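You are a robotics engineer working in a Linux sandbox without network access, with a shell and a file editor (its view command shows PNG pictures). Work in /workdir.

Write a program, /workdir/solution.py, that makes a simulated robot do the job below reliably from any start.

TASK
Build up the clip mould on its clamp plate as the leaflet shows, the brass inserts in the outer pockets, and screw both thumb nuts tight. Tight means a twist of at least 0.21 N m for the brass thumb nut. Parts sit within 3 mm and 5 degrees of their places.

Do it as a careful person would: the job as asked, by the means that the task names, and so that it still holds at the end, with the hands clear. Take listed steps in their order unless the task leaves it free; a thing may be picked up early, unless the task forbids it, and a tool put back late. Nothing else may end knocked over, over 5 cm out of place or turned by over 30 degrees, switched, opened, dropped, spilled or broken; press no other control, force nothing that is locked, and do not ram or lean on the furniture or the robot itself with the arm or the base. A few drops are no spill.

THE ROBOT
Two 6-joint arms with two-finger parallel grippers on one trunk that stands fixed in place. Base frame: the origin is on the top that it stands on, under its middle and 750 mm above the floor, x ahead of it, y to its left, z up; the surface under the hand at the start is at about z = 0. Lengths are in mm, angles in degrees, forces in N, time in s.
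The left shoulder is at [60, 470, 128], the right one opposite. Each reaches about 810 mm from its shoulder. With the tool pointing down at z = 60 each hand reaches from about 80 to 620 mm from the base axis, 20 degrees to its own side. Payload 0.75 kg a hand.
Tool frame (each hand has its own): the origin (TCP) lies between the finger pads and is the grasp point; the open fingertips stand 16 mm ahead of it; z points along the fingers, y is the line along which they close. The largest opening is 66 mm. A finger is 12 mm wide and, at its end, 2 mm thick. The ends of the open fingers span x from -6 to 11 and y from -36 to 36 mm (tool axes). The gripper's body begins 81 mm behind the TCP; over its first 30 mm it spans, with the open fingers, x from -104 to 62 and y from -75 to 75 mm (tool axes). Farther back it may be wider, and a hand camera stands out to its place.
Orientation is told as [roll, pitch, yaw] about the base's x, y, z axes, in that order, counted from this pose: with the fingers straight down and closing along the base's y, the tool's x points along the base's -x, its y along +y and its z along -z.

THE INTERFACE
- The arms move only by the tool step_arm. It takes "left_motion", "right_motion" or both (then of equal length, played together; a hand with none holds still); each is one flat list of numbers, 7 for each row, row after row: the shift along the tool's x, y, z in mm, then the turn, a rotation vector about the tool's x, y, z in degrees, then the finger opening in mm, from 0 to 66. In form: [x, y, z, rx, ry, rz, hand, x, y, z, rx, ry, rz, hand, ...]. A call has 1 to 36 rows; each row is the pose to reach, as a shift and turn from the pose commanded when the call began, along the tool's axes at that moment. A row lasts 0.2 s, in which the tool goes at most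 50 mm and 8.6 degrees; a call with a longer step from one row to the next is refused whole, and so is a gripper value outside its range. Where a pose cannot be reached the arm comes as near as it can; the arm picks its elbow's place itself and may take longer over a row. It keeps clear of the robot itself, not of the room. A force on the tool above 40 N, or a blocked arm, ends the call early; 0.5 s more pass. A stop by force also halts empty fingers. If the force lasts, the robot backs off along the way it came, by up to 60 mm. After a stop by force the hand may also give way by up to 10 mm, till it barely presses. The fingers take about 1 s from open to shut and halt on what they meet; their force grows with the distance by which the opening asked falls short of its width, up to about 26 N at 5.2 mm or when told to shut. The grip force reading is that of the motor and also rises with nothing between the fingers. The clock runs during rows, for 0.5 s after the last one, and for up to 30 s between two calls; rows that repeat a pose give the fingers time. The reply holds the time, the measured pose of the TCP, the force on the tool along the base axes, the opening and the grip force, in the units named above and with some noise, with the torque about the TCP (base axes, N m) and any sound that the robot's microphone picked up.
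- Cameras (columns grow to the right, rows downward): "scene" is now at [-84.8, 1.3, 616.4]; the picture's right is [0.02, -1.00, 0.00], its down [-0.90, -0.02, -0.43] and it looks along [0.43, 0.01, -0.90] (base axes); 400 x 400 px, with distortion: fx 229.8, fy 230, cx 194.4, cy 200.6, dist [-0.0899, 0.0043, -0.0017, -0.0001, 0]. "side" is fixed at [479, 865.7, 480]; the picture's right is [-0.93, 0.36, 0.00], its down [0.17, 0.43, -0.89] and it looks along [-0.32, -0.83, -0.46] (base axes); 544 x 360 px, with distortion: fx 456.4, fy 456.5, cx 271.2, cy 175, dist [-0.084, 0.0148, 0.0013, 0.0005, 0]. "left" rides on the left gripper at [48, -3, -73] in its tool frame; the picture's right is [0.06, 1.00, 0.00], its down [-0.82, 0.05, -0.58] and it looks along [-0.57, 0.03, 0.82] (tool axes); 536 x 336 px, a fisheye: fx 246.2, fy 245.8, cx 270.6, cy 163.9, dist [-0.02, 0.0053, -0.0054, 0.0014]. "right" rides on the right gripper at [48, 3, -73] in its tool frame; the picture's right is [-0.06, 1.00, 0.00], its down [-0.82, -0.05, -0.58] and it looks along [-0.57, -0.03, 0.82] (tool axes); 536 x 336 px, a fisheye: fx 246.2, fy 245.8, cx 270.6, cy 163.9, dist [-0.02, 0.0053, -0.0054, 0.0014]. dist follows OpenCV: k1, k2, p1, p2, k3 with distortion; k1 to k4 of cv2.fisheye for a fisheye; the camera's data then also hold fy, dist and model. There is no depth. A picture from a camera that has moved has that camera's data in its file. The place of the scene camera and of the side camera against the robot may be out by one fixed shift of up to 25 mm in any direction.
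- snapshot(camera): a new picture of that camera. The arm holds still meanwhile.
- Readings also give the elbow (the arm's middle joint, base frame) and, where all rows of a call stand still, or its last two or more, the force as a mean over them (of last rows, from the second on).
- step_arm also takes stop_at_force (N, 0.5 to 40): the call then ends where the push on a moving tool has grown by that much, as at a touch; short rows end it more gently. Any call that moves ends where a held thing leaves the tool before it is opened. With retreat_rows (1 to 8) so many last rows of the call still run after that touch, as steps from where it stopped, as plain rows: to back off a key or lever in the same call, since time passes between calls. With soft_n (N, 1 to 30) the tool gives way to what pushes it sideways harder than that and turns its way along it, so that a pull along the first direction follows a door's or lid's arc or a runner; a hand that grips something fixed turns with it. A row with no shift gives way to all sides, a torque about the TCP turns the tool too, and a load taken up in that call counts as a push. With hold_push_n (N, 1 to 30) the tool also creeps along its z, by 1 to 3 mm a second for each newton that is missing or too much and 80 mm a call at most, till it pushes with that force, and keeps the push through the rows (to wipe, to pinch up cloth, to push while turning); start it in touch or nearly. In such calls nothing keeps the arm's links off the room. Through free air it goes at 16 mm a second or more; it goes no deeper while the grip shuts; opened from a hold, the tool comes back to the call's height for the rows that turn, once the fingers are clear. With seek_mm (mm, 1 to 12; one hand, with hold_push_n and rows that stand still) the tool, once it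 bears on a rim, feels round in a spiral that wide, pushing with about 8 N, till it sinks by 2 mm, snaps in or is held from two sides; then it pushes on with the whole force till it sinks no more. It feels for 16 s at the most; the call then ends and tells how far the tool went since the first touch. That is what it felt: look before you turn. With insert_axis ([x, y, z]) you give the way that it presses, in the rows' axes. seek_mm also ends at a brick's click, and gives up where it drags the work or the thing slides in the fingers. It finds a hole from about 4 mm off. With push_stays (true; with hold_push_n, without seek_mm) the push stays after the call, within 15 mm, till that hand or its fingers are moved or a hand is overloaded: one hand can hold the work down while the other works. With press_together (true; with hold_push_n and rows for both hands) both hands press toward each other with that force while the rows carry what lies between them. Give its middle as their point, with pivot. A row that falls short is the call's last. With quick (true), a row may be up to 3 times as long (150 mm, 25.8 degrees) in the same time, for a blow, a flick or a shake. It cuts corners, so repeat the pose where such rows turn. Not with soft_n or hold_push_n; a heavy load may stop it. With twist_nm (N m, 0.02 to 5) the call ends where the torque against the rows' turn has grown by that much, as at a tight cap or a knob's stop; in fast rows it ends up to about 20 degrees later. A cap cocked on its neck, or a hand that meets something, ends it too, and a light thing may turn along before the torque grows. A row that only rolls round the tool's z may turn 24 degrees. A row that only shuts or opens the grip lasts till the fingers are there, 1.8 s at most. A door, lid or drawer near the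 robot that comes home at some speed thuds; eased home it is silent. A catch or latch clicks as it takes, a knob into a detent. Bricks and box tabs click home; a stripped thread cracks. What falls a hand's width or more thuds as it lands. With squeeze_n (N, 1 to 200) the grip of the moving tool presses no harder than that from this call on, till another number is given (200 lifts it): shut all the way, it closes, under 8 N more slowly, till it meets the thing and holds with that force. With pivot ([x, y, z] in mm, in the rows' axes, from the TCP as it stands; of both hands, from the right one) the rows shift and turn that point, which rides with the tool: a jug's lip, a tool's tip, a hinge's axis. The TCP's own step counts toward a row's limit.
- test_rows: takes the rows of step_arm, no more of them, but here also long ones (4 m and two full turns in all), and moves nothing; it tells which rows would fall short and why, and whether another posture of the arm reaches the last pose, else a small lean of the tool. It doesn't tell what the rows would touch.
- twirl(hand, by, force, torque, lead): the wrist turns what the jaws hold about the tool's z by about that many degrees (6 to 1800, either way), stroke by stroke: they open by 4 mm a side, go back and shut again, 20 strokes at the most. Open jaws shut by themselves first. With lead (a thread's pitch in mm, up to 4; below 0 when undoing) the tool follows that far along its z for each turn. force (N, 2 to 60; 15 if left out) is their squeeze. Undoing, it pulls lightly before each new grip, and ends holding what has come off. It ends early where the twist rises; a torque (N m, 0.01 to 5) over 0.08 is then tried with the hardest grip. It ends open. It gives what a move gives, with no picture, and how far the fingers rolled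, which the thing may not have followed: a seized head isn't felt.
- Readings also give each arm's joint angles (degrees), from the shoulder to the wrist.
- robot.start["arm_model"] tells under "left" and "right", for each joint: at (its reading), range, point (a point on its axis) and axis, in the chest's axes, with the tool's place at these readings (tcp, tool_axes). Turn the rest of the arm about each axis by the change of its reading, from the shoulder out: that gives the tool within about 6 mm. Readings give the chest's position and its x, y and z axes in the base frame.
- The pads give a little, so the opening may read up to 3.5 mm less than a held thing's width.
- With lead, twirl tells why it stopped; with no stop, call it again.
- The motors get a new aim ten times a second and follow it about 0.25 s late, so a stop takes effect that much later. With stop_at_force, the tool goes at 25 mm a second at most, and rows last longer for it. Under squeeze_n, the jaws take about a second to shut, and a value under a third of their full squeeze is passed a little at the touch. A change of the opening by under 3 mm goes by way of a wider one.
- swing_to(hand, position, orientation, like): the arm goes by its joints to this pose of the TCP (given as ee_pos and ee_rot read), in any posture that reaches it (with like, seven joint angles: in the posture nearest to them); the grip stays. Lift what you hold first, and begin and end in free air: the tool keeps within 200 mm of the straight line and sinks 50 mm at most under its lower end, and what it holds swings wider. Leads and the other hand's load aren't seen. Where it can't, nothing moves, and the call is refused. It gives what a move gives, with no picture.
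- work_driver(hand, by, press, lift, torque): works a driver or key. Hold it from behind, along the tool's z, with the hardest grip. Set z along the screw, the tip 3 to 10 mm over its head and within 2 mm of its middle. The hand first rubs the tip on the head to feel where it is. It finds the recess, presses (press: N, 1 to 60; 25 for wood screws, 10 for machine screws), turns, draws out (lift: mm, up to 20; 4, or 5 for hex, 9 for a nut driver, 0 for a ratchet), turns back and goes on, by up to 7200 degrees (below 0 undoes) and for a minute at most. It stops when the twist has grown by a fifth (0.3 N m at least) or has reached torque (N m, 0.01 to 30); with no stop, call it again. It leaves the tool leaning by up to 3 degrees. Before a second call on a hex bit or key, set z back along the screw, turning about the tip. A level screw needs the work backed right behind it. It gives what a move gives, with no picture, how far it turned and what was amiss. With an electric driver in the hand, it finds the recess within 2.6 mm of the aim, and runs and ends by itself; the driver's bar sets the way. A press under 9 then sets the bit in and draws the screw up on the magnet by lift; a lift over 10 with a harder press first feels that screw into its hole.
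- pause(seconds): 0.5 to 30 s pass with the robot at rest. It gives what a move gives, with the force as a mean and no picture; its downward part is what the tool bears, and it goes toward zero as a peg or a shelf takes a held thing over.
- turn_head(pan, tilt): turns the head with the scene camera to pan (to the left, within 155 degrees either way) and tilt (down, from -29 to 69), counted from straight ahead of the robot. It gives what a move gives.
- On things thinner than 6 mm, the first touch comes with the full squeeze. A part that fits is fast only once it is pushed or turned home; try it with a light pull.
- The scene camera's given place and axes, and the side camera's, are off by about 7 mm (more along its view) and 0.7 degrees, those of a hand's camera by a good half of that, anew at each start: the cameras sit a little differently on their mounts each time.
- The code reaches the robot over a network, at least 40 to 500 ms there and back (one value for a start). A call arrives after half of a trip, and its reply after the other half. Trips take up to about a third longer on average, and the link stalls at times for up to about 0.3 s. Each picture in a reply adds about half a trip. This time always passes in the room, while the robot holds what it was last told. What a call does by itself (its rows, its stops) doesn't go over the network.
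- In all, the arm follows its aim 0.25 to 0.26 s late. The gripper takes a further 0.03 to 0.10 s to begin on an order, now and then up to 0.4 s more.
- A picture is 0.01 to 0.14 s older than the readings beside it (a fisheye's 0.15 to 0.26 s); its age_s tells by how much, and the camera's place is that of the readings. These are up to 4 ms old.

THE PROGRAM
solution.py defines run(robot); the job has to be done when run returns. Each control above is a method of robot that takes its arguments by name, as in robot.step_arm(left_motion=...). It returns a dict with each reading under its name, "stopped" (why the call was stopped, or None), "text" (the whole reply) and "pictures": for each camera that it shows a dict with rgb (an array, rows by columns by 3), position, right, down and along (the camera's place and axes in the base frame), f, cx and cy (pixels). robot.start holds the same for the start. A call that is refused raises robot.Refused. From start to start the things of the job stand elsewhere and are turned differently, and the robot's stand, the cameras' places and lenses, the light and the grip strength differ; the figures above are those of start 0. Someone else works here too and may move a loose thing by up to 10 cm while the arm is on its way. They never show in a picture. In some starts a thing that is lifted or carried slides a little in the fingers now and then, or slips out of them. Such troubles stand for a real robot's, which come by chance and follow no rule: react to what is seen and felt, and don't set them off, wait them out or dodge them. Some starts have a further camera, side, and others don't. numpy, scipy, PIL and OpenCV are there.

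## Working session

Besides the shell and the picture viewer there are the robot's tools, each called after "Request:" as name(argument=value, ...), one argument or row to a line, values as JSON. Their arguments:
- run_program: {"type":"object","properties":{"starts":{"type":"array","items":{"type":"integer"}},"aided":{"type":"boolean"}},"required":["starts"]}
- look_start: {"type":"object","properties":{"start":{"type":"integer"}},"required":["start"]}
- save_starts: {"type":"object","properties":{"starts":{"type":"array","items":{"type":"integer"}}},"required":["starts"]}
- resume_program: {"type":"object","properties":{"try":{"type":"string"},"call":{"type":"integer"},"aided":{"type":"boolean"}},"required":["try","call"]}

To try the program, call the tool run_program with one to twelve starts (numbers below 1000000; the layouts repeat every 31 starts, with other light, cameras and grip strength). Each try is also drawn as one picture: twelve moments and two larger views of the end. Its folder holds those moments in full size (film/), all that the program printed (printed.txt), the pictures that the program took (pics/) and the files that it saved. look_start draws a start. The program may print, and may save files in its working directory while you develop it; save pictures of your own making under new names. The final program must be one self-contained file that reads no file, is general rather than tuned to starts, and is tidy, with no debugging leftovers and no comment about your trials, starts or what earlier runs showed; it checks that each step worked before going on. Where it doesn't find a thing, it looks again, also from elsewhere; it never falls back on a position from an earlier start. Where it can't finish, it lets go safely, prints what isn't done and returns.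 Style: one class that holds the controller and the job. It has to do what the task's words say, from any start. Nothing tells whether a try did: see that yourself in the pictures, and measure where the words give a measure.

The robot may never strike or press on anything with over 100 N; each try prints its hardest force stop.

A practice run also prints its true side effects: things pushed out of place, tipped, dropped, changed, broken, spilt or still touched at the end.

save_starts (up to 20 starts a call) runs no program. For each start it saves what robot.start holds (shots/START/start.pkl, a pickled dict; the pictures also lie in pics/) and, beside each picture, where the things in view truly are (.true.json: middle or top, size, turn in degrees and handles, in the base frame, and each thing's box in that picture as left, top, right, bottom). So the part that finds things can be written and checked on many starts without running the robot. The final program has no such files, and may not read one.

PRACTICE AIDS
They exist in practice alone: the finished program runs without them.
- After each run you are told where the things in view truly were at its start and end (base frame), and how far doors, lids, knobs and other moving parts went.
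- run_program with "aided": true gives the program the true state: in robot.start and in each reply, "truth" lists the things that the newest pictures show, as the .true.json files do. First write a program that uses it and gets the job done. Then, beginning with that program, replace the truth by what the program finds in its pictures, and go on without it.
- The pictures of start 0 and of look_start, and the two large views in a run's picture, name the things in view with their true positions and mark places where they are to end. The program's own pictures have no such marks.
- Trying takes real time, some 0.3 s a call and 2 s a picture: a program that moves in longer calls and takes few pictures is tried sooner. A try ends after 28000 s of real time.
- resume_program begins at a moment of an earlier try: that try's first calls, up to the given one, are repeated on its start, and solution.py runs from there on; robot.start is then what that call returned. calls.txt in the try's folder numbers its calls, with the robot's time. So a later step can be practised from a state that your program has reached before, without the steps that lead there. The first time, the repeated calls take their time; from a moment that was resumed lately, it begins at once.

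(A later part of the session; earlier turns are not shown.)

Request:
run_program(
  starts=[26,28,30,1,6,8,14,17,27,29,0,5],
)

```text
start 26: the program ran to its end; ended at 2176 s after 1000 calls; force stops 0; side effects: mould ring was dropped, not set down; mould core0 was dropped, not set down; mould riser1 was dropped, not set down; mould core1 was dropped, not set down; picture: runs/028_start26/film.png
truly, at the start (base frame, mm): blue spacer block middle [242.0, 339.0, 17.0], turned -145.0 degrees; yellow return spring middle [182.0, 178.0, 12.0], turned -15.0 degrees; thick black washer middle [398.0, -193.0, 16.0], turned -91.0 degrees; blue spacer block middle [145.0, -7.0, 17.0], turned -69.0 degrees; yellow return spring middle [161.0, 46.0, 12.0], turned -27.0 degrees; thick black washer middle [397.0, -297.0, 16.0], turned -91.0 degrees; red ejector plate middle [346.0, 250.0, 29.0], turned 129.0 degrees; pocketed core plate middle [463.0, 248.0, 9.0], turned -101.0 degrees; brass core insert middle [223.0, -168.0, 8.0], turned -85.0 degrees; black core insert middle [297.0, -173.0, 8.0], turned -95.0 degrees; black core insert middle [112.0, -324.0, 8.0], turned 125.0 degrees; brass core insert middle [304.0, -239.0, 8.0], turned -140.0 degrees; cavity cover plate middle [437.0, -50.0, 11.0], turned -57.0 degrees; copper sprue bush middle [492.0, -353.0, 12.0], turned 60.0 degrees; steel locating ring middle [135.0, -173.0, 5.0], turned -165.0 degrees; brass thumb nut middle [464.0, -290.0, 9.0], turned -59.0 degrees
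truly, at the end (base frame, mm): blue spacer block middle [265.0, 66.0, 33.0], turned -90.0 degrees; yellow return spring middle [286.0, 0.0, 38.0], turned 45.0 degrees; thick black washer middle [265.0, -66.0, 93.0], turned -59.0 degrees; blue spacer block middle [265.0, -66.0, 33.0], turned -90.0 degrees; yellow return spring middle [246.0, 0.0, 38.0], turned 68.0 degrees; thick black washer middle [386.0, -224.0, 16.0], turned 143.0 degrees; red ejector plate middle [265.0, 0.0, 45.0], turned 90.0 degrees; pocketed core plate middle [265.0, 0.0, 59.0], turned -90.0 degrees; brass core insert middle [265.0, 41.0, 68.0], turned 90.0 degrees; black core insert middle [265.0, 17.0, 68.0], turned -90.0 degrees; brass core insert middle [265.0, -40.0, 68.0], turned -90.0 degrees; cavity cover plate middle [265.0, 0.0, 79.0], turned 90.0 degrees; copper sprue bush middle [265.0, 0.0, 91.0], turned 90.0 degrees; steel locating ring middle [265.0, 1.0, 95.0], turned -165.0 degrees; brass thumb nut middle [464.0, -290.0, 9.0], turned -59.0 degrees; brass thumb nut middle [307.0, -357.0, 9.0], turned -146.0 degrees
Gave up: it is not where it was. Not in place: 1 x washer, 2 x thumb nut. Thumb nuts not tight: 2.

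start 28: the program ran to its end; ended at 1435 s after 632 calls; force stops 1, the hardest at 40 N; side effects: mould sprue is still touched; mould sprue was dropped, not set down; mould riser0 was dropped, not set down; mould core3 was dropped, not set down; mould core1 was dropped, not set down; picture: runs/028_start28/film.png
truly, at the start (base frame, mm): blue spacer block middle [169.0, -86.0, 17.0], turned -104.0 degrees; yellow return spring middle [166.0, 215.0, 12.0], turned -108.0 degrees; thick black washer middle [473.0, -211.0, 16.0], turned -88.0 degrees; blue spacer block middle [158.0, 48.0, 17.0], turned 82.0 degrees; yellow return spring middle [370.0, 322.0, 12.0], turned 91.0 degrees; thick black washer middle [477.0, -315.0, 16.0], turned -88.0 degrees; red ejector plate middle [51.0, 318.0, 29.0], turned -100.0 degrees; pocketed core plate middle [418.0, 197.0, 9.0], turned -72.0 degrees; brass core insert middle [186.0, -150.0, 8.0], turned -90.0 degrees; black core insert middle [301.0, -169.0, 8.0], turned -99.0 degrees; black core insert middle [122.0, -186.0, 8.0], turned -107.0 degrees; brass core insert middle [271.0, -222.0, 8.0], turned -65.0 degrees; cavity cover plate middle [424.0, -9.0, 11.0], turned 131.0 degrees; copper sprue bush middle [360.0, -283.0, 12.0], turned 130.0 degrees; steel locating ring middle [384.0, -167.0, 5.0], turned -40.0 degrees; brass thumb nut middle [218.0, -253.0, 9.0], turned 167.0 degrees
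truly, at the end (base frame, mm): blue spacer block middle [265.0, 66.0, 33.0], turned 90.0 degrees; yellow return spring middle [246.0, 0.0, 38.0], turned 113.0 degrees; thick black washer middle [473.0, -211.0, 16.0], turned -88.0 degrees; blue spacer block middle [265.0, -66.0, 33.0], turned 90.0 degrees; thick black washer middle [477.0, -315.0, 16.0], turned -88.0 degrees; red ejector plate middle [265.0, 0.0, 45.0], turned -90.0 degrees; pocketed core plate middle [265.0, 0.0, 59.0], turned -90.0 degrees; brass core insert middle [264.0, -41.0, 68.0], turned -90.0 degrees; black core insert middle [264.0, 16.0, 68.0], turned -90.0 degrees; black core insert middle [264.0, -18.0, 68.0], turned -90.0 degrees; brass core insert middle [264.0, 41.0, 68.0], turned 90.0 degrees; cavity cover plate middle [265.0, 0.0, 79.0], turned -90.0 degrees; copper sprue bush middle [223.0, -450.0, 272.0], turned 21.0 degrees; steel locating ring middle [384.0, -167.0, 5.0], turned -40.0 degrees; brass thumb nut middle [218.0, -251.0, 9.0], turned 168.0 degrees; brass thumb nut middle [235.0, -328.0, 9.0], turned -115.0 degrees
Gave up: a place is out of reach. Not in place: 1 x sprue bush, 1 x locating ring, 2 x washer, 2 x thumb nut. Thumb nuts not tight: 2.
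The hands may not be clear: a place is out of reach.

start 30: the program ran to its end; ended at 1559 s after 785 calls; force stops 0; side effects: none; picture: runs/028_start30/film.png
truly, at the start (base frame, mm): blue spacer block middle [148.0, 33.0, 17.0], turned -99.0 degrees; yellow return spring middle [273.0, 241.0, 12.0], turned 134.0 degrees; thick black washer middle [455.0, -96.0, 16.0], turned -93.0 degrees; blue spacer block middle [125.0, -36.0, 17.0], turned -139.0 degrees; yellow return spring middle [257.0, 293.0, 12.0], turned -123.0 degrees; thick black washer middle [450.0, -200.0, 16.0], turned -93.0 degrees; red ejector plate middle [432.0, 304.0, 29.0], turned 106.0 degrees; pocketed core plate middle [175.0, 171.0, 9.0], turned 55.0 degrees; brass core insert middle [71.0, -119.0, 8.0], turned 48.0 degrees; black core insert middle [263.0, -181.0, 8.0], turned -73.0 degrees; black core insert middle [199.0, -267.0, 8.0], turned 121.0 degrees; brass core insert middle [390.0, -161.0, 8.0], turned -42.0 degrees; cavity cover plate middle [411.0, 73.0, 11.0], turned -61.0 degrees; copper sprue bush middle [389.0, -377.0, 12.0], turned 24.0 degrees; steel locating ring middle [370.0, -57.0, 5.0], turned -91.0 degrees; brass thumb nut middle [346.0, -237.0, 9.0], turned -17.0 degrees
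truly, at the end (base frame, mm): blue spacer block middle [265.0, 66.0, 33.0], turned -90.0 degrees; yellow return spring middle [246.0, 1.0, 38.0], turned -3.0 degrees; thick black washer middle [265.0, 65.0, 92.0], turned -154.0 degrees; blue spacer block middle [265.0, -66.0, 33.0], turned -90.0 degrees; yellow return spring middle [286.0, 0.0, 38.0], turned -93.0 degrees; thick black washer middle [264.0, -66.0, 92.0], turned -34.0 degrees; red ejector plate middle [265.0, 0.0, 45.0], turned 90.0 degrees; pocketed core plate middle [265.0, 0.0, 59.0], turned 90.0 degrees; brass core insert middle [265.0, 41.0, 68.0], turned 90.0 degrees; black core insert middle [265.0, 16.0, 68.0], turned -90.0 degrees; black core insert middle [265.0, -18.0, 68.0], turned 90.0 degrees; brass core insert middle [265.0, -42.0, 68.0], turned 90.0 degrees; cavity cover plate middle [265.0, 0.0, 79.0], turned -90.0 degrees; copper sprue bush middle [265.0, -1.0, 91.0], turned 110.0 degrees; steel locating ring middle [265.0, -1.0, 95.0], turned -31.0 degrees; brass thumb nut middle [265.0, -66.0, 103.0], turned -19.0 degrees
The mould is built up and both thumb nuts are tight.

start 1: the program ran to its end; ended at 1983 s after 927 calls; force stops 1, the hardest at 40 N; side effects: none; picture: runs/028_start1/film.png
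truly, at the start (base frame, mm): blue spacer block middle [147.0, 64.0, 17.0], turned 87.0 degrees; yellow return spring middle [104.0, 211.0, 12.0], turned -105.0 degrees; thick black washer middle [457.0, -192.0, 16.0], turned -88.0 degrees; blue spacer block middle [101.0, 161.0, 17.0], turned 75.0 degrees; yellow return spring middle [403.0, 140.0, 12.0], turned -140.0 degrees; thick black washer middle [462.0, -296.0, 16.0], turned -88.0 degrees; red ejector plate middle [321.0, 227.0, 29.0], turned 57.0 degrees; pocketed core plate middle [433.0, 406.0, 9.0], turned 60.0 degrees; brass core insert middle [246.0, -185.0, 8.0], turned -75.0 degrees; black core insert middle [383.0, -151.0, 8.0], turned -73.0 degrees; black core insert middle [129.0, -164.0, 8.0], turned 143.0 degrees; brass core insert middle [390.0, -291.0, 8.0], turned 83.0 degrees; cavity cover plate middle [423.0, 4.0, 11.0], turned -64.0 degrees; copper sprue bush middle [131.0, -65.0, 12.0], turned -147.0 degrees; steel locating ring middle [383.0, -219.0, 5.0], turned 113.0 degrees; brass thumb nut middle [202.0, -259.0, 9.0], turned 126.0 degrees
truly, at the end (base frame, mm): blue spacer block middle [265.0, 66.0, 33.0], turned 90.0 degrees; yellow return spring middle [246.0, -1.0, 38.0], turned 157.0 degrees; thick black washer middle [264.0, -66.0, 92.0], turned 150.0 degrees; blue spacer block middle [265.0, -66.0, 33.0], turned 90.0 degrees; yellow return spring middle [285.0, -1.0, 38.0], turned -20.0 degrees; thick black washer middle [266.0, 66.0, 92.0], turned 44.0 degrees; red ejector plate middle [265.0, 0.0, 45.0], turned 90.0 degrees; pocketed core plate middle [265.0, 0.0, 59.0], turned -90.0 degrees; brass core insert middle [265.0, 41.0, 68.0], turned 90.0 degrees;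 black core insert middle [265.0, 17.0, 68.0], turned -90.0 degrees; black core insert middle [265.0, -17.0, 68.0], turned 90.0 degrees; brass core insert middle [266.0, -41.0, 68.0], turned 90.0 degrees; cavity cover plate middle [265.0, 0.0, 79.0], turned -90.0 degrees; copper sprue bush middle [265.0, 1.0, 91.0], turned -115.0 degrees; steel locating ring middle [266.0, 1.0, 95.0], turned 163.0 degrees; brass thumb nut middle [265.0, -66.0, 103.0], turned 90.0 degrees
The mould is built up and both thumb nuts are tight.

start 6: the program ran to its end; ended at 745 s after 264 calls; force stops 0; side effects: none; picture: runs/028_start6/film.png
truly, at the start (base frame, mm): blue spacer block middle [429.0, 4.0, 17.0], turned 25.0 degrees; yellow return spring middle [76.0, -15.0, 12.0], turned 180.0 degrees; thick black washer middle [391.0, -244.0, 16.0], turned -119.0 degrees; blue spacer block middle [239.0, 146.0, 17.0], turned -71.0 degrees; yellow return spring middle [508.0, 148.0, 12.0], turned -58.0 degrees; thick black washer middle [340.0, -335.0, 16.0], turned -119.0 degrees; red ejector plate middle [129.0, 298.0, 29.0], turned -152.0 degrees; pocketed core plate middle [346.0, 286.0, 9.0], turned -132.0 degrees; brass core insert middle [56.0, -87.0, 8.0], turned -115.0 degrees; black core insert middle [334.0, -136.0, 8.0], turned -99.0 degrees; black core insert middle [190.0, -309.0, 8.0], turned -100.0 degrees; brass core insert middle [271.0, -260.0, 8.0], turned -50.0 degrees; cavity cover plate middle [341.0, 25.0, 11.0], turned 99.0 degrees; copper sprue bush middle [423.0, -155.0, 12.0], turned -171.0 degrees; steel locating ring middle [123.0, -123.0, 5.0], turned -9.0 degrees; brass thumb nut middle [104.0, -345.0, 9.0], turned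 90.0 degrees
truly, at the end (base frame, mm): blue spacer block middle [215.0, 16.0, 33.0], turned 90.0 degrees; yellow return spring middle [126.0, -120.0, 12.0], turned 152.0 degrees; thick black washer middle [391.0, -244.0, 16.0], turned -119.0 degrees; blue spacer block middle [215.0, -116.0, 33.0], turned -90.0 degrees; yellow return spring middle [195.0, -51.0, 38.0], turned 24.0 degrees; thick black washer middle [340.0, -335.0, 16.0], turned -119.0 degrees; red ejector plate middle [215.0, -50.0, 45.0], turned -90.0 degrees; pocketed core plate middle [346.0, 286.0, 9.0], turned -132.0 degrees; brass core insert middle [56.0, -87.0, 8.0], turned -115.0 degrees; black core insert middle [334.0, -136.0, 8.0], turned -99.0 degrees; black core insert middle [190.0, -309.0, 8.0], turned -100.0 degrees; brass core insert middle [271.0, -260.0, 8.0], turned -50.0 degrees; cavity cover plate middle [341.0, 25.0, 11.0], turned 99.0 degrees; copper sprue bush middle [423.0, -155.0, 12.0], turned -171.0 degrees; steel locating ring middle [123.0, -123.0, 5.0], turned -9.0 degrees; brass thumb nut middle [104.0, -345.0, 9.0], turned 90.0 degrees
Gave up: it is nowhere to be seen. Not in place: 1 x spring, 1 x core plate, 2 x brass insert, 2 x black insert, 1 x cover plate, 1 x sprue bush, 1 x locating ring, 2 x washer, 2 x thumb nut. Thumb nuts not tight: 2.

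start 8: the program ran to its end; ended at 874 s after 246 calls; force stops 0; side effects: none; picture: runs/028_start8/film.png
truly, at the start (base frame, mm): blue spacer block middle [420.0, 155.0, 17.0], turned -151.0 degrees; yellow return spring middle [223.0, 219.0, 12.0], turned -154.0 degrees; thick black washer middle [431.0, -163.0, 16.0], turned -98.0 degrees; blue spacer block middle [73.0, 143.0, 17.0], turned 128.0 degrees; yellow return spring middle [348.0, 189.0, 12.0], turned -6.0 degrees; thick black washer middle [417.0, -266.0, 16.0], turned -98.0 degrees; red ejector plate middle [140.0, 281.0, 29.0], turned 54.0 degrees; pocketed core plate middle [369.0, 333.0, 9.0], turned -87.0 degrees; brass core insert middle [105.0, -15.0, 8.0], turned -96.0 degrees; black core insert middle [301.0, -83.0, 8.0], turned -98.0 degrees; black core insert middle [194.0, -196.0, 8.0], turned -100.0 degrees; brass core insert middle [264.0, -194.0, 8.0], turned 159.0 degrees; cavity cover plate middle [319.0, 25.0, 11.0], turned 91.0 degrees; copper sprue bush middle [87.0, -225.0, 12.0], turned -134.0 degrees; steel locating ring middle [274.0, -311.0, 5.0], turned -118.0 degrees; brass thumb nut middle [170.0, -343.0, 9.0], turned 172.0 degrees
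truly, at the end (base frame, mm): blue spacer block middle [329.0, 3.0, 50.0], turned 1.0 degrees; yellow return spring middle [223.0, 219.0, 12.0], turned -154.0 degrees; thick black washer middle [431.0, -163.0, 16.0], turned -98.0 degrees; blue spacer block middle [215.0, 116.0, 33.0], turned 90.0 degrees; yellow return spring middle [348.0, 189.0, 12.0], turned -6.0 degrees; thick black washer middle [417.0, -266.0, 16.0], turned -98.0 degrees; red ejector plate middle [140.0, 281.0, 29.0], turned 54.0 degrees; pocketed core plate middle [369.0, 333.0, 9.0], turned -87.0 degrees; brass core insert middle [105.0, -15.0, 8.0], turned -96.0 degrees; black core insert middle [301.0, -83.0, 8.0], turned -98.0 degrees; black core insert middle [194.0, -196.0, 8.0], turned -100.0 degrees; brass core insert middle [264.0, -194.0, 8.0], turned 159.0 degrees; cavity cover plate middle [319.0, 25.0, 11.0], turned 91.0 degrees; copper sprue bush middle [87.0, -225.0, 12.0], turned -134.0 degrees; steel locating ring middle [274.0, -311.0, 5.0], turned -118.0 degrees; brass thumb nut middle [170.0, -343.0, 9.0], turned 172.0 degrees
Gave up: it is nowhere to be seen. Not in place: 1 x spacer, 1 x ejector plate, 2 x spring, 1 x core plate, 2 x brass insert, 2 x black insert, 1 x cover plate, 1 x sprue bush, 1 x locating ring, 2 x washer, 2 x thumb nut. Thumb nuts not tight: 2.

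start 14: the program ran to its end; ended at 1864 s after 1009 calls; force stops 0; side effects: none; picture: runs/028_start14/film.png
truly, at the start (base frame, mm): blue spacer block middle [75.0, 295.0, 17.0], turned 96.0 degrees; yellow return spring middle [134.0, 239.0, 12.0], turned -100.0 degrees; thick black washer middle [444.0, -102.0, 16.0], turned -83.0 degrees; blue spacer block middle [611.0, 283.0, 17.0], turned -16.0 degrees; yellow return spring middle [178.0, 262.0, 12.0], turned -111.0 degrees; thick black washer middle [457.0, -205.0, 16.0], turned -83.0 degrees; red ejector plate middle [334.0, 383.0, 29.0], turned -40.0 degrees; pocketed core plate middle [450.0, 300.0, 9.0], turned -87.0 degrees; brass core insert middle [107.0, -87.0, 8.0], turned 62.0 degrees; black core insert middle [349.0, -184.0, 8.0], turned -163.0 degrees; black core insert middle [105.0, -141.0, 8.0], turned -62.0 degrees; brass core insert middle [416.0, -285.0, 8.0], turned 0.0 degrees; cavity cover plate middle [399.0, 93.0, 11.0], turned -72.0 degrees; copper sprue bush middle [405.0, -38.0, 12.0], turned -66.0 degrees; steel locating ring middle [151.0, 30.0, 5.0], turned -122.0 degrees; brass thumb nut middle [343.0, -347.0, 9.0], turned 107.0 degrees
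truly, at the end (base frame, mm): blue spacer block middle [265.0, 116.0, 33.0], turned 90.0 degrees; yellow return spring middle [244.0, 49.0, 38.0], turned -145.0 degrees; thick black washer middle [265.0, 117.0, 92.0], turned 37.0 degrees; blue spacer block middle [265.0, -16.0, 33.0], turned 90.0 degrees; yellow return spring middle [284.0, 49.0, 38.0], turned -52.0 degrees; thick black washer middle [265.0, -17.0, 92.0], turned -24.0 degrees; red ejector plate middle [265.0, 50.0, 45.0], turned 90.0 degrees; pocketed core plate middle [265.0, 50.0, 59.0], turned -90.0 degrees; brass core insert middle [265.0, 9.0, 68.0], turned 90.0 degrees; black core insert middle [264.0, 67.0, 68.0], turned -90.0 degrees; black core insert middle [265.0, 33.0, 68.0], turned -90.0 degrees; brass core insert middle [264.0, 91.0, 68.0], turned 90.0 degrees; cavity cover plate middle [265.0, 50.0, 79.0], turned -90.0 degrees; copper sprue bush middle [266.0, 50.0, 91.0], turned 175.0 degrees; steel locating ring middle [266.0, 50.0, 95.0], turned -122.0 degrees; brass thumb nut middle [265.0, 116.0, 103.0], turned 152.0 degrees
The mould is built up and both thumb nuts are tight.

start 17: the program ran to its end; ended at 2417 s after 653 calls; force stops 0; side effects: none; picture: runs/028_start17/film.png
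truly, at the start (base frame, mm): blue spacer block middle [135.0, 223.0, 17.0], turned -82.0 degrees; yellow return spring middle [313.0, 350.0, 12.0], turned -109.0 degrees; thick black washer middle [446.0, 70.0, 16.0], turned -82.0 degrees; blue spacer block middle [165.0, 334.0, 17.0], turned -107.0 degrees; yellow return spring middle [208.0, 241.0, 12.0], turned 3.0 degrees; thick black washer middle [461.0, -33.0, 16.0], turned -82.0 degrees; red ejector plate middle [342.0, 473.0, 29.0], turned 23.0 degrees; pocketed core plate middle [159.0, 602.0, 9.0], turned 164.0 degrees; brass core insert middle [140.0, 22.0, 8.0], turned -89.0 degrees; black core insert middle [345.0, 66.0, 8.0], turned -98.0 degrees; black core insert middle [111.0, 76.0, 8.0], turned -74.0 degrees; brass core insert middle [240.0, -85.0, 8.0], turned 161.0 degrees; cavity cover plate middle [441.0, 211.0, 11.0], turned -79.0 degrees; copper sprue bush middle [347.0, 135.0, 12.0], turned -68.0 degrees; steel locating ring middle [454.0, -150.0, 5.0], turned 79.0 degrees; brass thumb nut middle [111.0, -133.0, 9.0], turned -10.0 degrees
truly, at the end (base frame, mm): blue spacer block middle [265.0, 134.0, 33.0], turned -90.0 degrees; yellow return spring middle [309.0, 173.0, 28.0], turned -63.0 degrees; thick black washer middle [446.0, 70.0, 16.0], turned -82.0 degrees; blue spacer block middle [265.0, 266.0, 33.0], turned -90.0 degrees; yellow return spring middle [285.0, 200.0, 38.0], turned 4.0 degrees; thick black washer middle [461.0, -33.0, 16.0], turned -82.0 degrees; red ejector plate middle [265.0, 200.0, 45.0], turned -90.0 degrees; pocketed core plate middle [159.0, 602.0, 9.0], turned 164.0 degrees; brass core insert middle [140.0, 22.0, 8.0], turned -89.0 degrees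; black core insert middle [345.0, 66.0, 8.0], turned -98.0 degrees; black core insert middle [111.0, 76.0, 8.0], turned -74.0 degrees; brass core insert middle [240.0, -85.0, 8.0], turned 161.0 degrees; cavity cover plate middle [441.0, 211.0, 11.0], turned -79.0 degrees; copper sprue bush middle [347.0, 135.0, 12.0], turned -68.0 degrees; steel locating ring middle [454.0, -150.0, 5.0], turned 79.0 degrees; brass thumb nut middle [111.0, -133.0, 9.0], turned -10.0 degrees
Gave up: it is not where it was. Not in place: 1 x spring, 1 x core plate, 2 x brass insert, 2 x black insert, 1 x cover plate, 1 x sprue bush, 1 x locating ring, 2 x washer, 2 x thumb nut. Thumb nuts not tight: 2.

start 27: the program ran to its end; ended at 2122 s after 911 calls; force stops 0; side effects: none; picture: runs/028_start27/film.png
truly, at the start (base frame, mm): blue spacer block middle [195.0, 165.0, 17.0], turned 36.0 degrees; yellow return spring middle [351.0, 94.0, 12.0], turned 150.0 degrees; thick black washer middle [454.0, -204.0, 16.0], turned -89.0 degrees; blue spacer block middle [179.0, 294.0, 17.0], turned 13.0 degrees; yellow return spring middle [127.0, 148.0, 12.0], turned 163.0 degrees; thick black washer middle [456.0, -308.0, 16.0], turned -89.0 degrees; red ejector plate middle [338.0, 217.0, 29.0], turned -47.0 degrees; pocketed core plate middle [505.0, 327.0, 9.0], turned 10.0 degrees; brass core insert middle [350.0, -101.0, 8.0], turned 87.0 degrees; black core insert middle [353.0, -154.0, 8.0], turned -101.0 degrees; black core insert middle [164.0, -114.0, 8.0], turned 94.0 degrees; brass core insert middle [268.0, -155.0, 8.0], turned -9.0 degrees; cavity cover plate middle [436.0, -50.0, 11.0], turned -103.0 degrees; copper sprue bush middle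 [374.0, -381.0, 12.0], turned -41.0 degrees; steel locating ring middle [104.0, -15.0, 5.0], turned 108.0 degrees; brass thumb nut middle [123.0, -341.0, 9.0], turned -51.0 degrees
truly, at the end (base frame, mm): blue spacer block middle [265.0, -66.0, 33.0], turned 90.0 degrees; yellow return spring middle [245.0, -1.0, 38.0], turned 22.0 degrees; thick black washer middle [265.0, 66.0, 92.0], turned 30.0 degrees; blue spacer block middle [265.0, 66.0, 33.0], turned 90.0 degrees; yellow return spring middle [284.0, 0.0, 38.0], turned -113.0 degrees; thick black washer middle [264.0, -66.0, 92.0], turned -30.0 degrees; red ejector plate middle [265.0, 0.0, 45.0], turned -90.0 degrees; pocketed core plate middle [265.0, 0.0, 59.0], turned -90.0 degrees; brass core insert middle [264.0, -41.0, 68.0], turned 90.0 degrees; black core insert middle [265.0, 16.0, 68.0], turned -90.0 degrees; black core insert middle [264.0, -17.0, 68.0], turned 90.0 degrees; brass core insert middle [264.0, 41.0, 68.0], turned -90.0 degrees; cavity cover plate middle [265.0, 0.0, 79.0], turned 90.0 degrees; copper sprue bush middle [265.0, 0.0, 91.0], turned -12.0 degrees; steel locating ring middle [265.0, 1.0, 95.0], turned 43.0 degrees; brass thumb nut middle [265.0, 66.0, 103.0], turned 152.0 degrees
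The mould is built up and both thumb nuts are tight.

start 29: the program ran to its end; ended at 1738 s after 789 calls; force stops 0; side effects: mould core2 was dropped, not set down; mould sprue was dropped, not set down; mould nut0 was dropped, not set down; mould core plate was dropped, not set down; picture: runs/028_start29/film.png
truly, at the start (base frame, mm): blue spacer block middle [167.0, 343.0, 17.0], turned 12.0 degrees; yellow return spring middle [261.0, 194.0, 12.0], turned 89.0 degrees; thick black washer middle [453.0, -100.0, 16.0], turned -83.0 degrees; blue spacer block middle [400.0, 186.0, 17.0], turned -55.0 degrees; yellow return spring middle [187.0, 48.0, 12.0], turned -60.0 degrees; thick black washer middle [466.0, -203.0, 16.0], turned -83.0 degrees; red ejector plate middle [396.0, 294.0, 29.0], turned 91.0 degrees; pocketed core plate middle [546.0, 328.0, 9.0], turned 1.0 degrees; brass core insert middle [185.0, -98.0, 8.0], turned -86.0 degrees; black core insert middle [328.0, -122.0, 8.0], turned -117.0 degrees; black core insert middle [98.0, -194.0, 8.0], turned -33.0 degrees; brass core insert middle [368.0, -200.0, 8.0], turned -94.0 degrees; cavity cover plate middle [415.0, 25.0, 11.0], turned -56.0 degrees; copper sprue bush middle [391.0, -146.0, 12.0], turned -106.0 degrees; steel locating ring middle [496.0, -373.0, 5.0], turned -60.0 degrees; brass thumb nut middle [282.0, -356.0, 9.0], turned -67.0 degrees
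truly, at the end (base frame, mm): blue spacer block middle [265.0, -16.0, 33.0], turned -90.0 degrees; thick black washer middle [265.0, 116.0, 92.0], turned -129.0 degrees; blue spacer block middle [265.0, 116.0, 33.0], turned -90.0 degrees; yellow return spring middle [246.0, 49.0, 38.0], turned -127.0 degrees; thick black washer middle [266.0, -16.0, 92.0], turned 156.0 degrees; red ejector plate middle [265.0, 50.0, 45.0], turned 90.0 degrees; pocketed core plate middle [265.0, 50.0, 59.0], turned -90.0 degrees; brass core insert middle [265.0, 9.0, 68.0], turned -90.0 degrees; black core insert middle [265.0, 33.0, 68.0], turned -90.0 degrees; black core insert middle [266.0, 67.0, 68.0], turned -90.0 degrees; brass core insert middle [266.0, 90.0, 68.0], turned -90.0 degrees; cavity cover plate middle [265.0, 50.0, 79.0], turned -90.0 degrees; copper sprue bush middle [265.0, 50.0, 91.0], turned -50.0 degrees; steel locating ring middle [266.0, 50.0, 95.0], turned 151.0 degrees; brass thumb nut middle [265.0, 116.0, 103.0], turned -31.0 degrees; brass thumb nut middle [265.0, -16.0, 103.0], turned -164.0 degrees
The mould is built up and both thumb nuts are tight.

start 0: the program ran to its end; ended at 1060 s after 515 calls; force stops 0; side effects: none; picture: runs/028_start0/film.png
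truly, at the start (base frame, mm): blue spacer block middle [246.0, 312.0, 17.0], turned 83.0 degrees; yellow return spring middle [374.0, 81.0, 12.0], turned 87.0 degrees; thick black washer middle [442.0, -217.0, 16.0], turned -94.0 degrees; blue spacer block middle [117.0, 246.0, 17.0], turned 73.0 degrees; yellow return spring middle [192.0, 393.0, 12.0], turned -96.0 degrees; thick black washer middle [436.0, -320.0, 16.0], turned -94.0 degrees; red ejector plate middle [129.0, 45.0, 29.0], turned 103.0 degrees; pocketed core plate middle [368.0, 326.0, 9.0], turned -86.0 degrees; brass core insert middle [181.0, -133.0, 8.0], turned -84.0 degrees; black core insert middle [308.0, -179.0, 8.0], turned -106.0 degrees; black core insert middle [266.0, -273.0, 8.0], turned -105.0 degrees; brass core insert middle [290.0, -225.0, 8.0], turned -70.0 degrees; cavity cover plate middle [402.0, -75.0, 11.0], turned -166.0 degrees; copper sprue bush middle [108.0, -202.0, 12.0], turned -5.0 degrees; steel locating ring middle [450.0, -414.0, 5.0], turned 18.0 degrees; brass thumb nut middle [344.0, -357.0, 9.0], turned -36.0 degrees
truly, at the end (base frame, mm): blue spacer block middle [265.0, -66.0, 33.0], turned 90.0 degrees; yellow return spring middle [245.0, -1.0, 38.0], turned -22.0 degrees; thick black washer middle [442.0, -217.0, 16.0], turned -94.0 degrees; blue spacer block middle [265.0, 66.0, 33.0], turned 90.0 degrees; yellow return spring middle [284.0, -1.0, 38.0], turned -23.0 degrees; thick black washer middle [436.0, -320.0, 16.0], turned -94.0 degrees; red ejector plate middle [265.0, 0.0, 45.0], turned 90.0 degrees; pocketed core plate middle [265.0, 0.0, 59.0], turned -90.0 degrees; brass core insert middle [265.0, -41.0, 68.0], turned -90.0 degrees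; black core insert middle [265.0, 17.0, 68.0], turned -90.0 degrees; black core insert middle [265.0, -17.0, 68.0], turned -90.0 degrees; brass core insert middle [265.0, 41.0, 68.0], turned 90.0 degrees; cavity cover plate middle [265.0, 0.0, 79.0], turned -90.0 degrees; copper sprue bush middle [265.0, 0.0, 91.0], turned -48.0 degrees; steel locating ring middle [459.0, -282.0, 17.0], turned 30.0 degrees; brass thumb nut middle [344.0, -357.0, 9.0], turned -36.0 degrees
Gave up: it is nowhere to be seen. Not in place: 1 x locating ring, 2 x washer, 2 x thumb nut. Thumb nuts not tight: 2.

start 5: the program ran to its end; ended at 1583 s after 834 calls; force stops 0; side effects: none; picture: runs/028_start5/film.png
truly, at the start (base frame, mm): blue spacer block middle [374.0, -41.0, 17.0], turned -47.0 degrees; yellow return spring middle [265.0, 88.0, 12.0], turned 18.0 degrees; thick black washer middle [440.0, -162.0, 16.0], turned -93.0 degrees; blue spacer block middle [283.0, 206.0, 17.0], turned -84.0 degrees; yellow return spring middle [223.0, 128.0, 12.0], turned 64.0 degrees; thick black washer middle [434.0, -266.0, 16.0], turned -93.0 degrees; red ejector plate middle [383.0, 67.0, 29.0], turned -22.0 degrees; pocketed core plate middle [428.0, 232.0, 9.0], turned -80.0 degrees; brass core insert middle [118.0, -199.0, 8.0], turned -116.0 degrees; black core insert middle [361.0, -124.0, 8.0], turned -125.0 degrees; black core insert middle [210.0, -279.0, 8.0], turned -117.0 degrees; brass core insert middle [281.0, -285.0, 8.0], turned -69.0 degrees; cavity cover plate middle [153.0, 14.0, 11.0], turned -65.0 degrees; copper sprue bush middle [465.0, -69.0, 12.0], turned 132.0 degrees; steel locating ring middle [43.0, -276.0, 5.0], turned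 149.0 degrees; brass thumb nut middle [349.0, -348.0, 9.0], turned -70.0 degrees
truly, at the end (base frame, mm): blue spacer block middle [265.0, -116.0, 33.0], turned -90.0 degrees; yellow return spring middle [246.0, -50.0, 38.0], turned 67.0 degrees; thick black washer middle [265.0, -117.0, 92.0], turned -35.0 degrees; blue spacer block middle [265.0, 16.0, 33.0], turned -90.0 degrees; yellow return spring middle [285.0, -50.0, 38.0], turned 156.0 degrees; thick black washer middle [266.0, 16.0, 92.0], turned 125.0 degrees; red ejector plate middle [265.0, -50.0, 45.0], turned -90.0 degrees; pocketed core plate middle [265.0, -50.0, 59.0], turned -90.0 degrees; brass core insert middle [264.0, -10.0, 68.0], turned -90.0 degrees; black core insert middle [265.0, -34.0, 68.0], turned -90.0 degrees; black core insert middle [265.0, -67.0, 68.0], turned -90.0 degrees; brass core insert middle [265.0, -91.0, 68.0], turned -90.0 degrees; cavity cover plate middle [265.0, -50.0, 79.0], turned -90.0 degrees; copper sprue bush middle [265.0, -50.0, 91.0], turned 8.0 degrees; steel locating ring middle [265.0, -50.0, 95.0], turned 148.0 degrees; brass thumb nut middle [265.0, -116.0, 103.0], turned -62.0 degrees
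The mould is built up and both thumb nuts are tight.
```

```bash
cd /workdir && ls && wc -l src/* && cat mk.sh sm.sh seg.sh final.py exp4.py dbg.py
```

```text
cstat.py
dbg.py
det.pkl
dev.py
e1.py
ed.py
exp.py
exp2.py
exp3.py
exp4.py
final.py
jl.py
mk.sh
mock.py
mont.py
off.py
old
ov.py
pics
pk.py
plot.py
runs
seg.sh
shots
sid.py
sid2.py
sm.sh
solution.py
src
st1.py
st2.py
st3.py
start0
t1.py
t2.py
t3.py
t_a.py
t_d2.py
t_det.py
t_held.py
t_mould.py
t_w2.py
t_w3.py
t_w4.py
t_w5.py
t_w6.py
t_wash.py
tx.py
up.py
v
   81 src/a_head.py
   78 src/b_cam.py
  259 src/c_fit.py
   51 src/d_hand.py
   72 src/e_kin.py
  179 src/f_parts.py
  157 src/g_find.py
  969 src/z_job.py
 1846 total
#!/bin/sh
cat src/[a-z]_*.py dbg.py ${1:-exp.py} > solution.py
#!/bin/sh
# summary of runs NNN
for d in runs/$1_*; do echo "== $d $(tail -1 $d/dbg.txt | cut -d']' -f1)] $(cat $d/printed.txt | tail -2 | cut -c1-200)"; grep -E "MISHAP|END|NOTE|stirred 3.5|^    at" $d/dbg.txt | cut -c1-${2:-170} | head -${3:-14}; done
#!/bin/sh
# seg.sh RUN from to : dbg lines by call number, without fit lines unless $4
awk -v a=$2 -v b=$3 -v f=${4:-0} '{n=substr($1,2)+0} /^\[/ && n>=a && n<=b && (f || $4!="fit") && $4!="CHECKPOINT" {$2="";$3="";print}' runs/$1/dbg.txt | sed 's/\[ */[/g;s/  */ /g' | cut -c1-170
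"""build the clean solution from src/"""
import glob,re,ast,sys
s=''.join(open(f).read() for f in sorted(glob.glob('/workdir/src/[a-z]_*.py')))
s=''.join(l for l in s.splitlines(True) if not re.match(r'\s*(say|checkpoint)\(',l))
s+='\n\ndef run(robot):\n    MouldBuilder(robot).work()\n'
ast.parse(s)
open(sys.argv[1] if len(sys.argv)>1 else '/workdir/solution.py','w').write(s)
print(len(s.splitlines()),'lines; longest',max(map(len,s.splitlines())))
CAP=7000
class Clumsy(MouldBuilder):
    """practice only: lets parts fall on the way, to exercise the recovery"""
    drop=False;due=False
    def add(s,part):
        s.due=RNG.random()<(0.15 if part.size[0]>80 else 0.45);MouldBuilder.add(s,part)
    def fit_part(s,*a):
        s.drop,s.due=s.due,False
        return MouldBuilder.fit_part(s,*a)
    def play_rows(s,arm,motion,**o):
        if s.drop:
            s.drop=False
            if len(motion)>9:
                k=int(RNG.integers(2,max(len(motion)*0.55,5)));motion=[list(m) for m in motion[:k+3]]
                for m in motion[k:]: m[6]=min(arm.opening+14,66)
                MouldBuilder.play_rows(s,arm,motion,**o);say('DROPPED',arm.held.kind.name,k,s.tool(arm)[:3,3].round())
                s.lose_command(arm);raise RuntimeError('dropped')
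        MouldBuilder.play_rows(s,arm,motion,**o)
def run(robot):
    global RNG
    RNG=np.random.default_rng(int(np.asarray(robot.start['pictures']['scene']['rgb'],np.int64).sum()))
    b=Clumsy(Spy(robot))
    try: b.work()
    finally: dump()


# ======== development aids ========
import pickle, time, sys, traceback, zlib, resource
cv2.setNumThreads(1)
class Cap(Exception): pass
np.set_printoptions(precision=2, suppress=True, linewidth=200)
LOGF = open('dbg.txt', 'w'); FITS = []; CALLS = []
T0 = time.time(); CAP = 3600
def say(*a, only=True): only and print(f'[{len(CALLS)} {time.time()-T0:.0f}s {time.process_time():.0f}c]', *a, file=LOGF, flush=True); a[0] in ('END','MISHAP') and print('    at', [f.name for f in traceback.extract_tb(sys.exc_info()[2])], file=LOGF, flush=True)
class Spy:
    def __init__(s, r): s.r = r; s.start = r.start; s.Refused = r.Refused
    def __getattr__(s, n):
        def f(**kw):
            if time.time() - T0 > CAP: raise Cap()
            rep = getattr(s.r, n)(**kw); CALLS.append((n, kw, {k: v for k, v in rep.items() if k not in ('pictures', 'text')}))
            if rep.get('stopped'): say('STOPPED', n, rep['stopped'])
            for k in rep:
                if 'reach' in k or 'sound' in k or 'hear' in k: say('NOTE', k, rep[k])
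            return rep
        return f
_locate = locate
def locate(view, shape, start, doubt, others=()):
    r = _locate(view, shape, start, doubt, others)
    o = outline(view, shape, r.T, others)
    who = sys._getframe(1).f_code.co_name
    if who == 'attempt' and FITS and FITS[-1][0] == len(CALLS) and FITS[-1][5] == who:
        if FITS[-1][4] > r.share: return r
        FITS.pop()
    FITS.append((len(CALLS), o.pixels.astype(np.float32), None, r.T.copy(), r.share, who))
    if sys._getframe(1).f_code.co_name not in ('attempt','take_in','<listcomp>','find_leaflets','inspect'): say('  fit', len(shape.edges), 'moved', twist(inverse(start) @ r.T).round(1), f'share {r.share:.2f} n {r.count:.0f} rms {r.rms:.2f} stray {r.stray:.1f}')
    return r
def dump(): pickle.dump((CALLS, FITS), open('log.pkl', 'wb')); dump_views()
def truth(rep, name): return [t for t in rep['truth'] if name in t['name']]
class _P(pickle.Pickler):
    def persistent_id(s, o):
        for i, k in enumerate(ORDER + [STAND]):
            if o is k: return (i, -1)
            for j, t in enumerate(k.stances + k.tumbles):
                if o is t: return (i, j)
class _U(pickle.Unpickler):
    def persistent_load(s, p):
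        k = (ORDER + [STAND])[p[0]]
        return k if p[1] < 0 else (k.stances + k.tumbles)[p[1]]
def checkpoint(b, name, **extra):
    _P(open(f'cp_{name}.pkl', 'wb')).dump((len(CALLS), {k: v for k, v in b.__dict__.items() if k not in ('robot', 'reply')}, extra)); say('CHECKPOINT', name, resource.getrusage(0).ru_maxrss // 1024, 'MB'); dump()
def restore(robot, path):
    n, d, extra = _U(open(path, 'rb')).load(); b = MouldBuilder.__new__(MouldBuilder); b.__dict__.update(d); b.robot = Spy(robot)
    return b, extra
VIEWS=[];LAST=[]
_make_view=make_view
def flush_views():
    while LAST:
        v=LAST.pop(0);VIEWS.append(dict(call=v.call,T=v.T,f=v.f,c=v.c,k=v.k,fisheye=v.fisheye,clear=zlib.compress(np.packbits(v.clear,axis=1).tobytes()),shape=v.clear.shape))
def make_view(p):
    flush_views();v=_make_view(p);v.call=len(CALLS);LAST.append(v);return v
def dump_views(): flush_views();pickle.dump(VIEWS,open('views.pkl','wb'))
```

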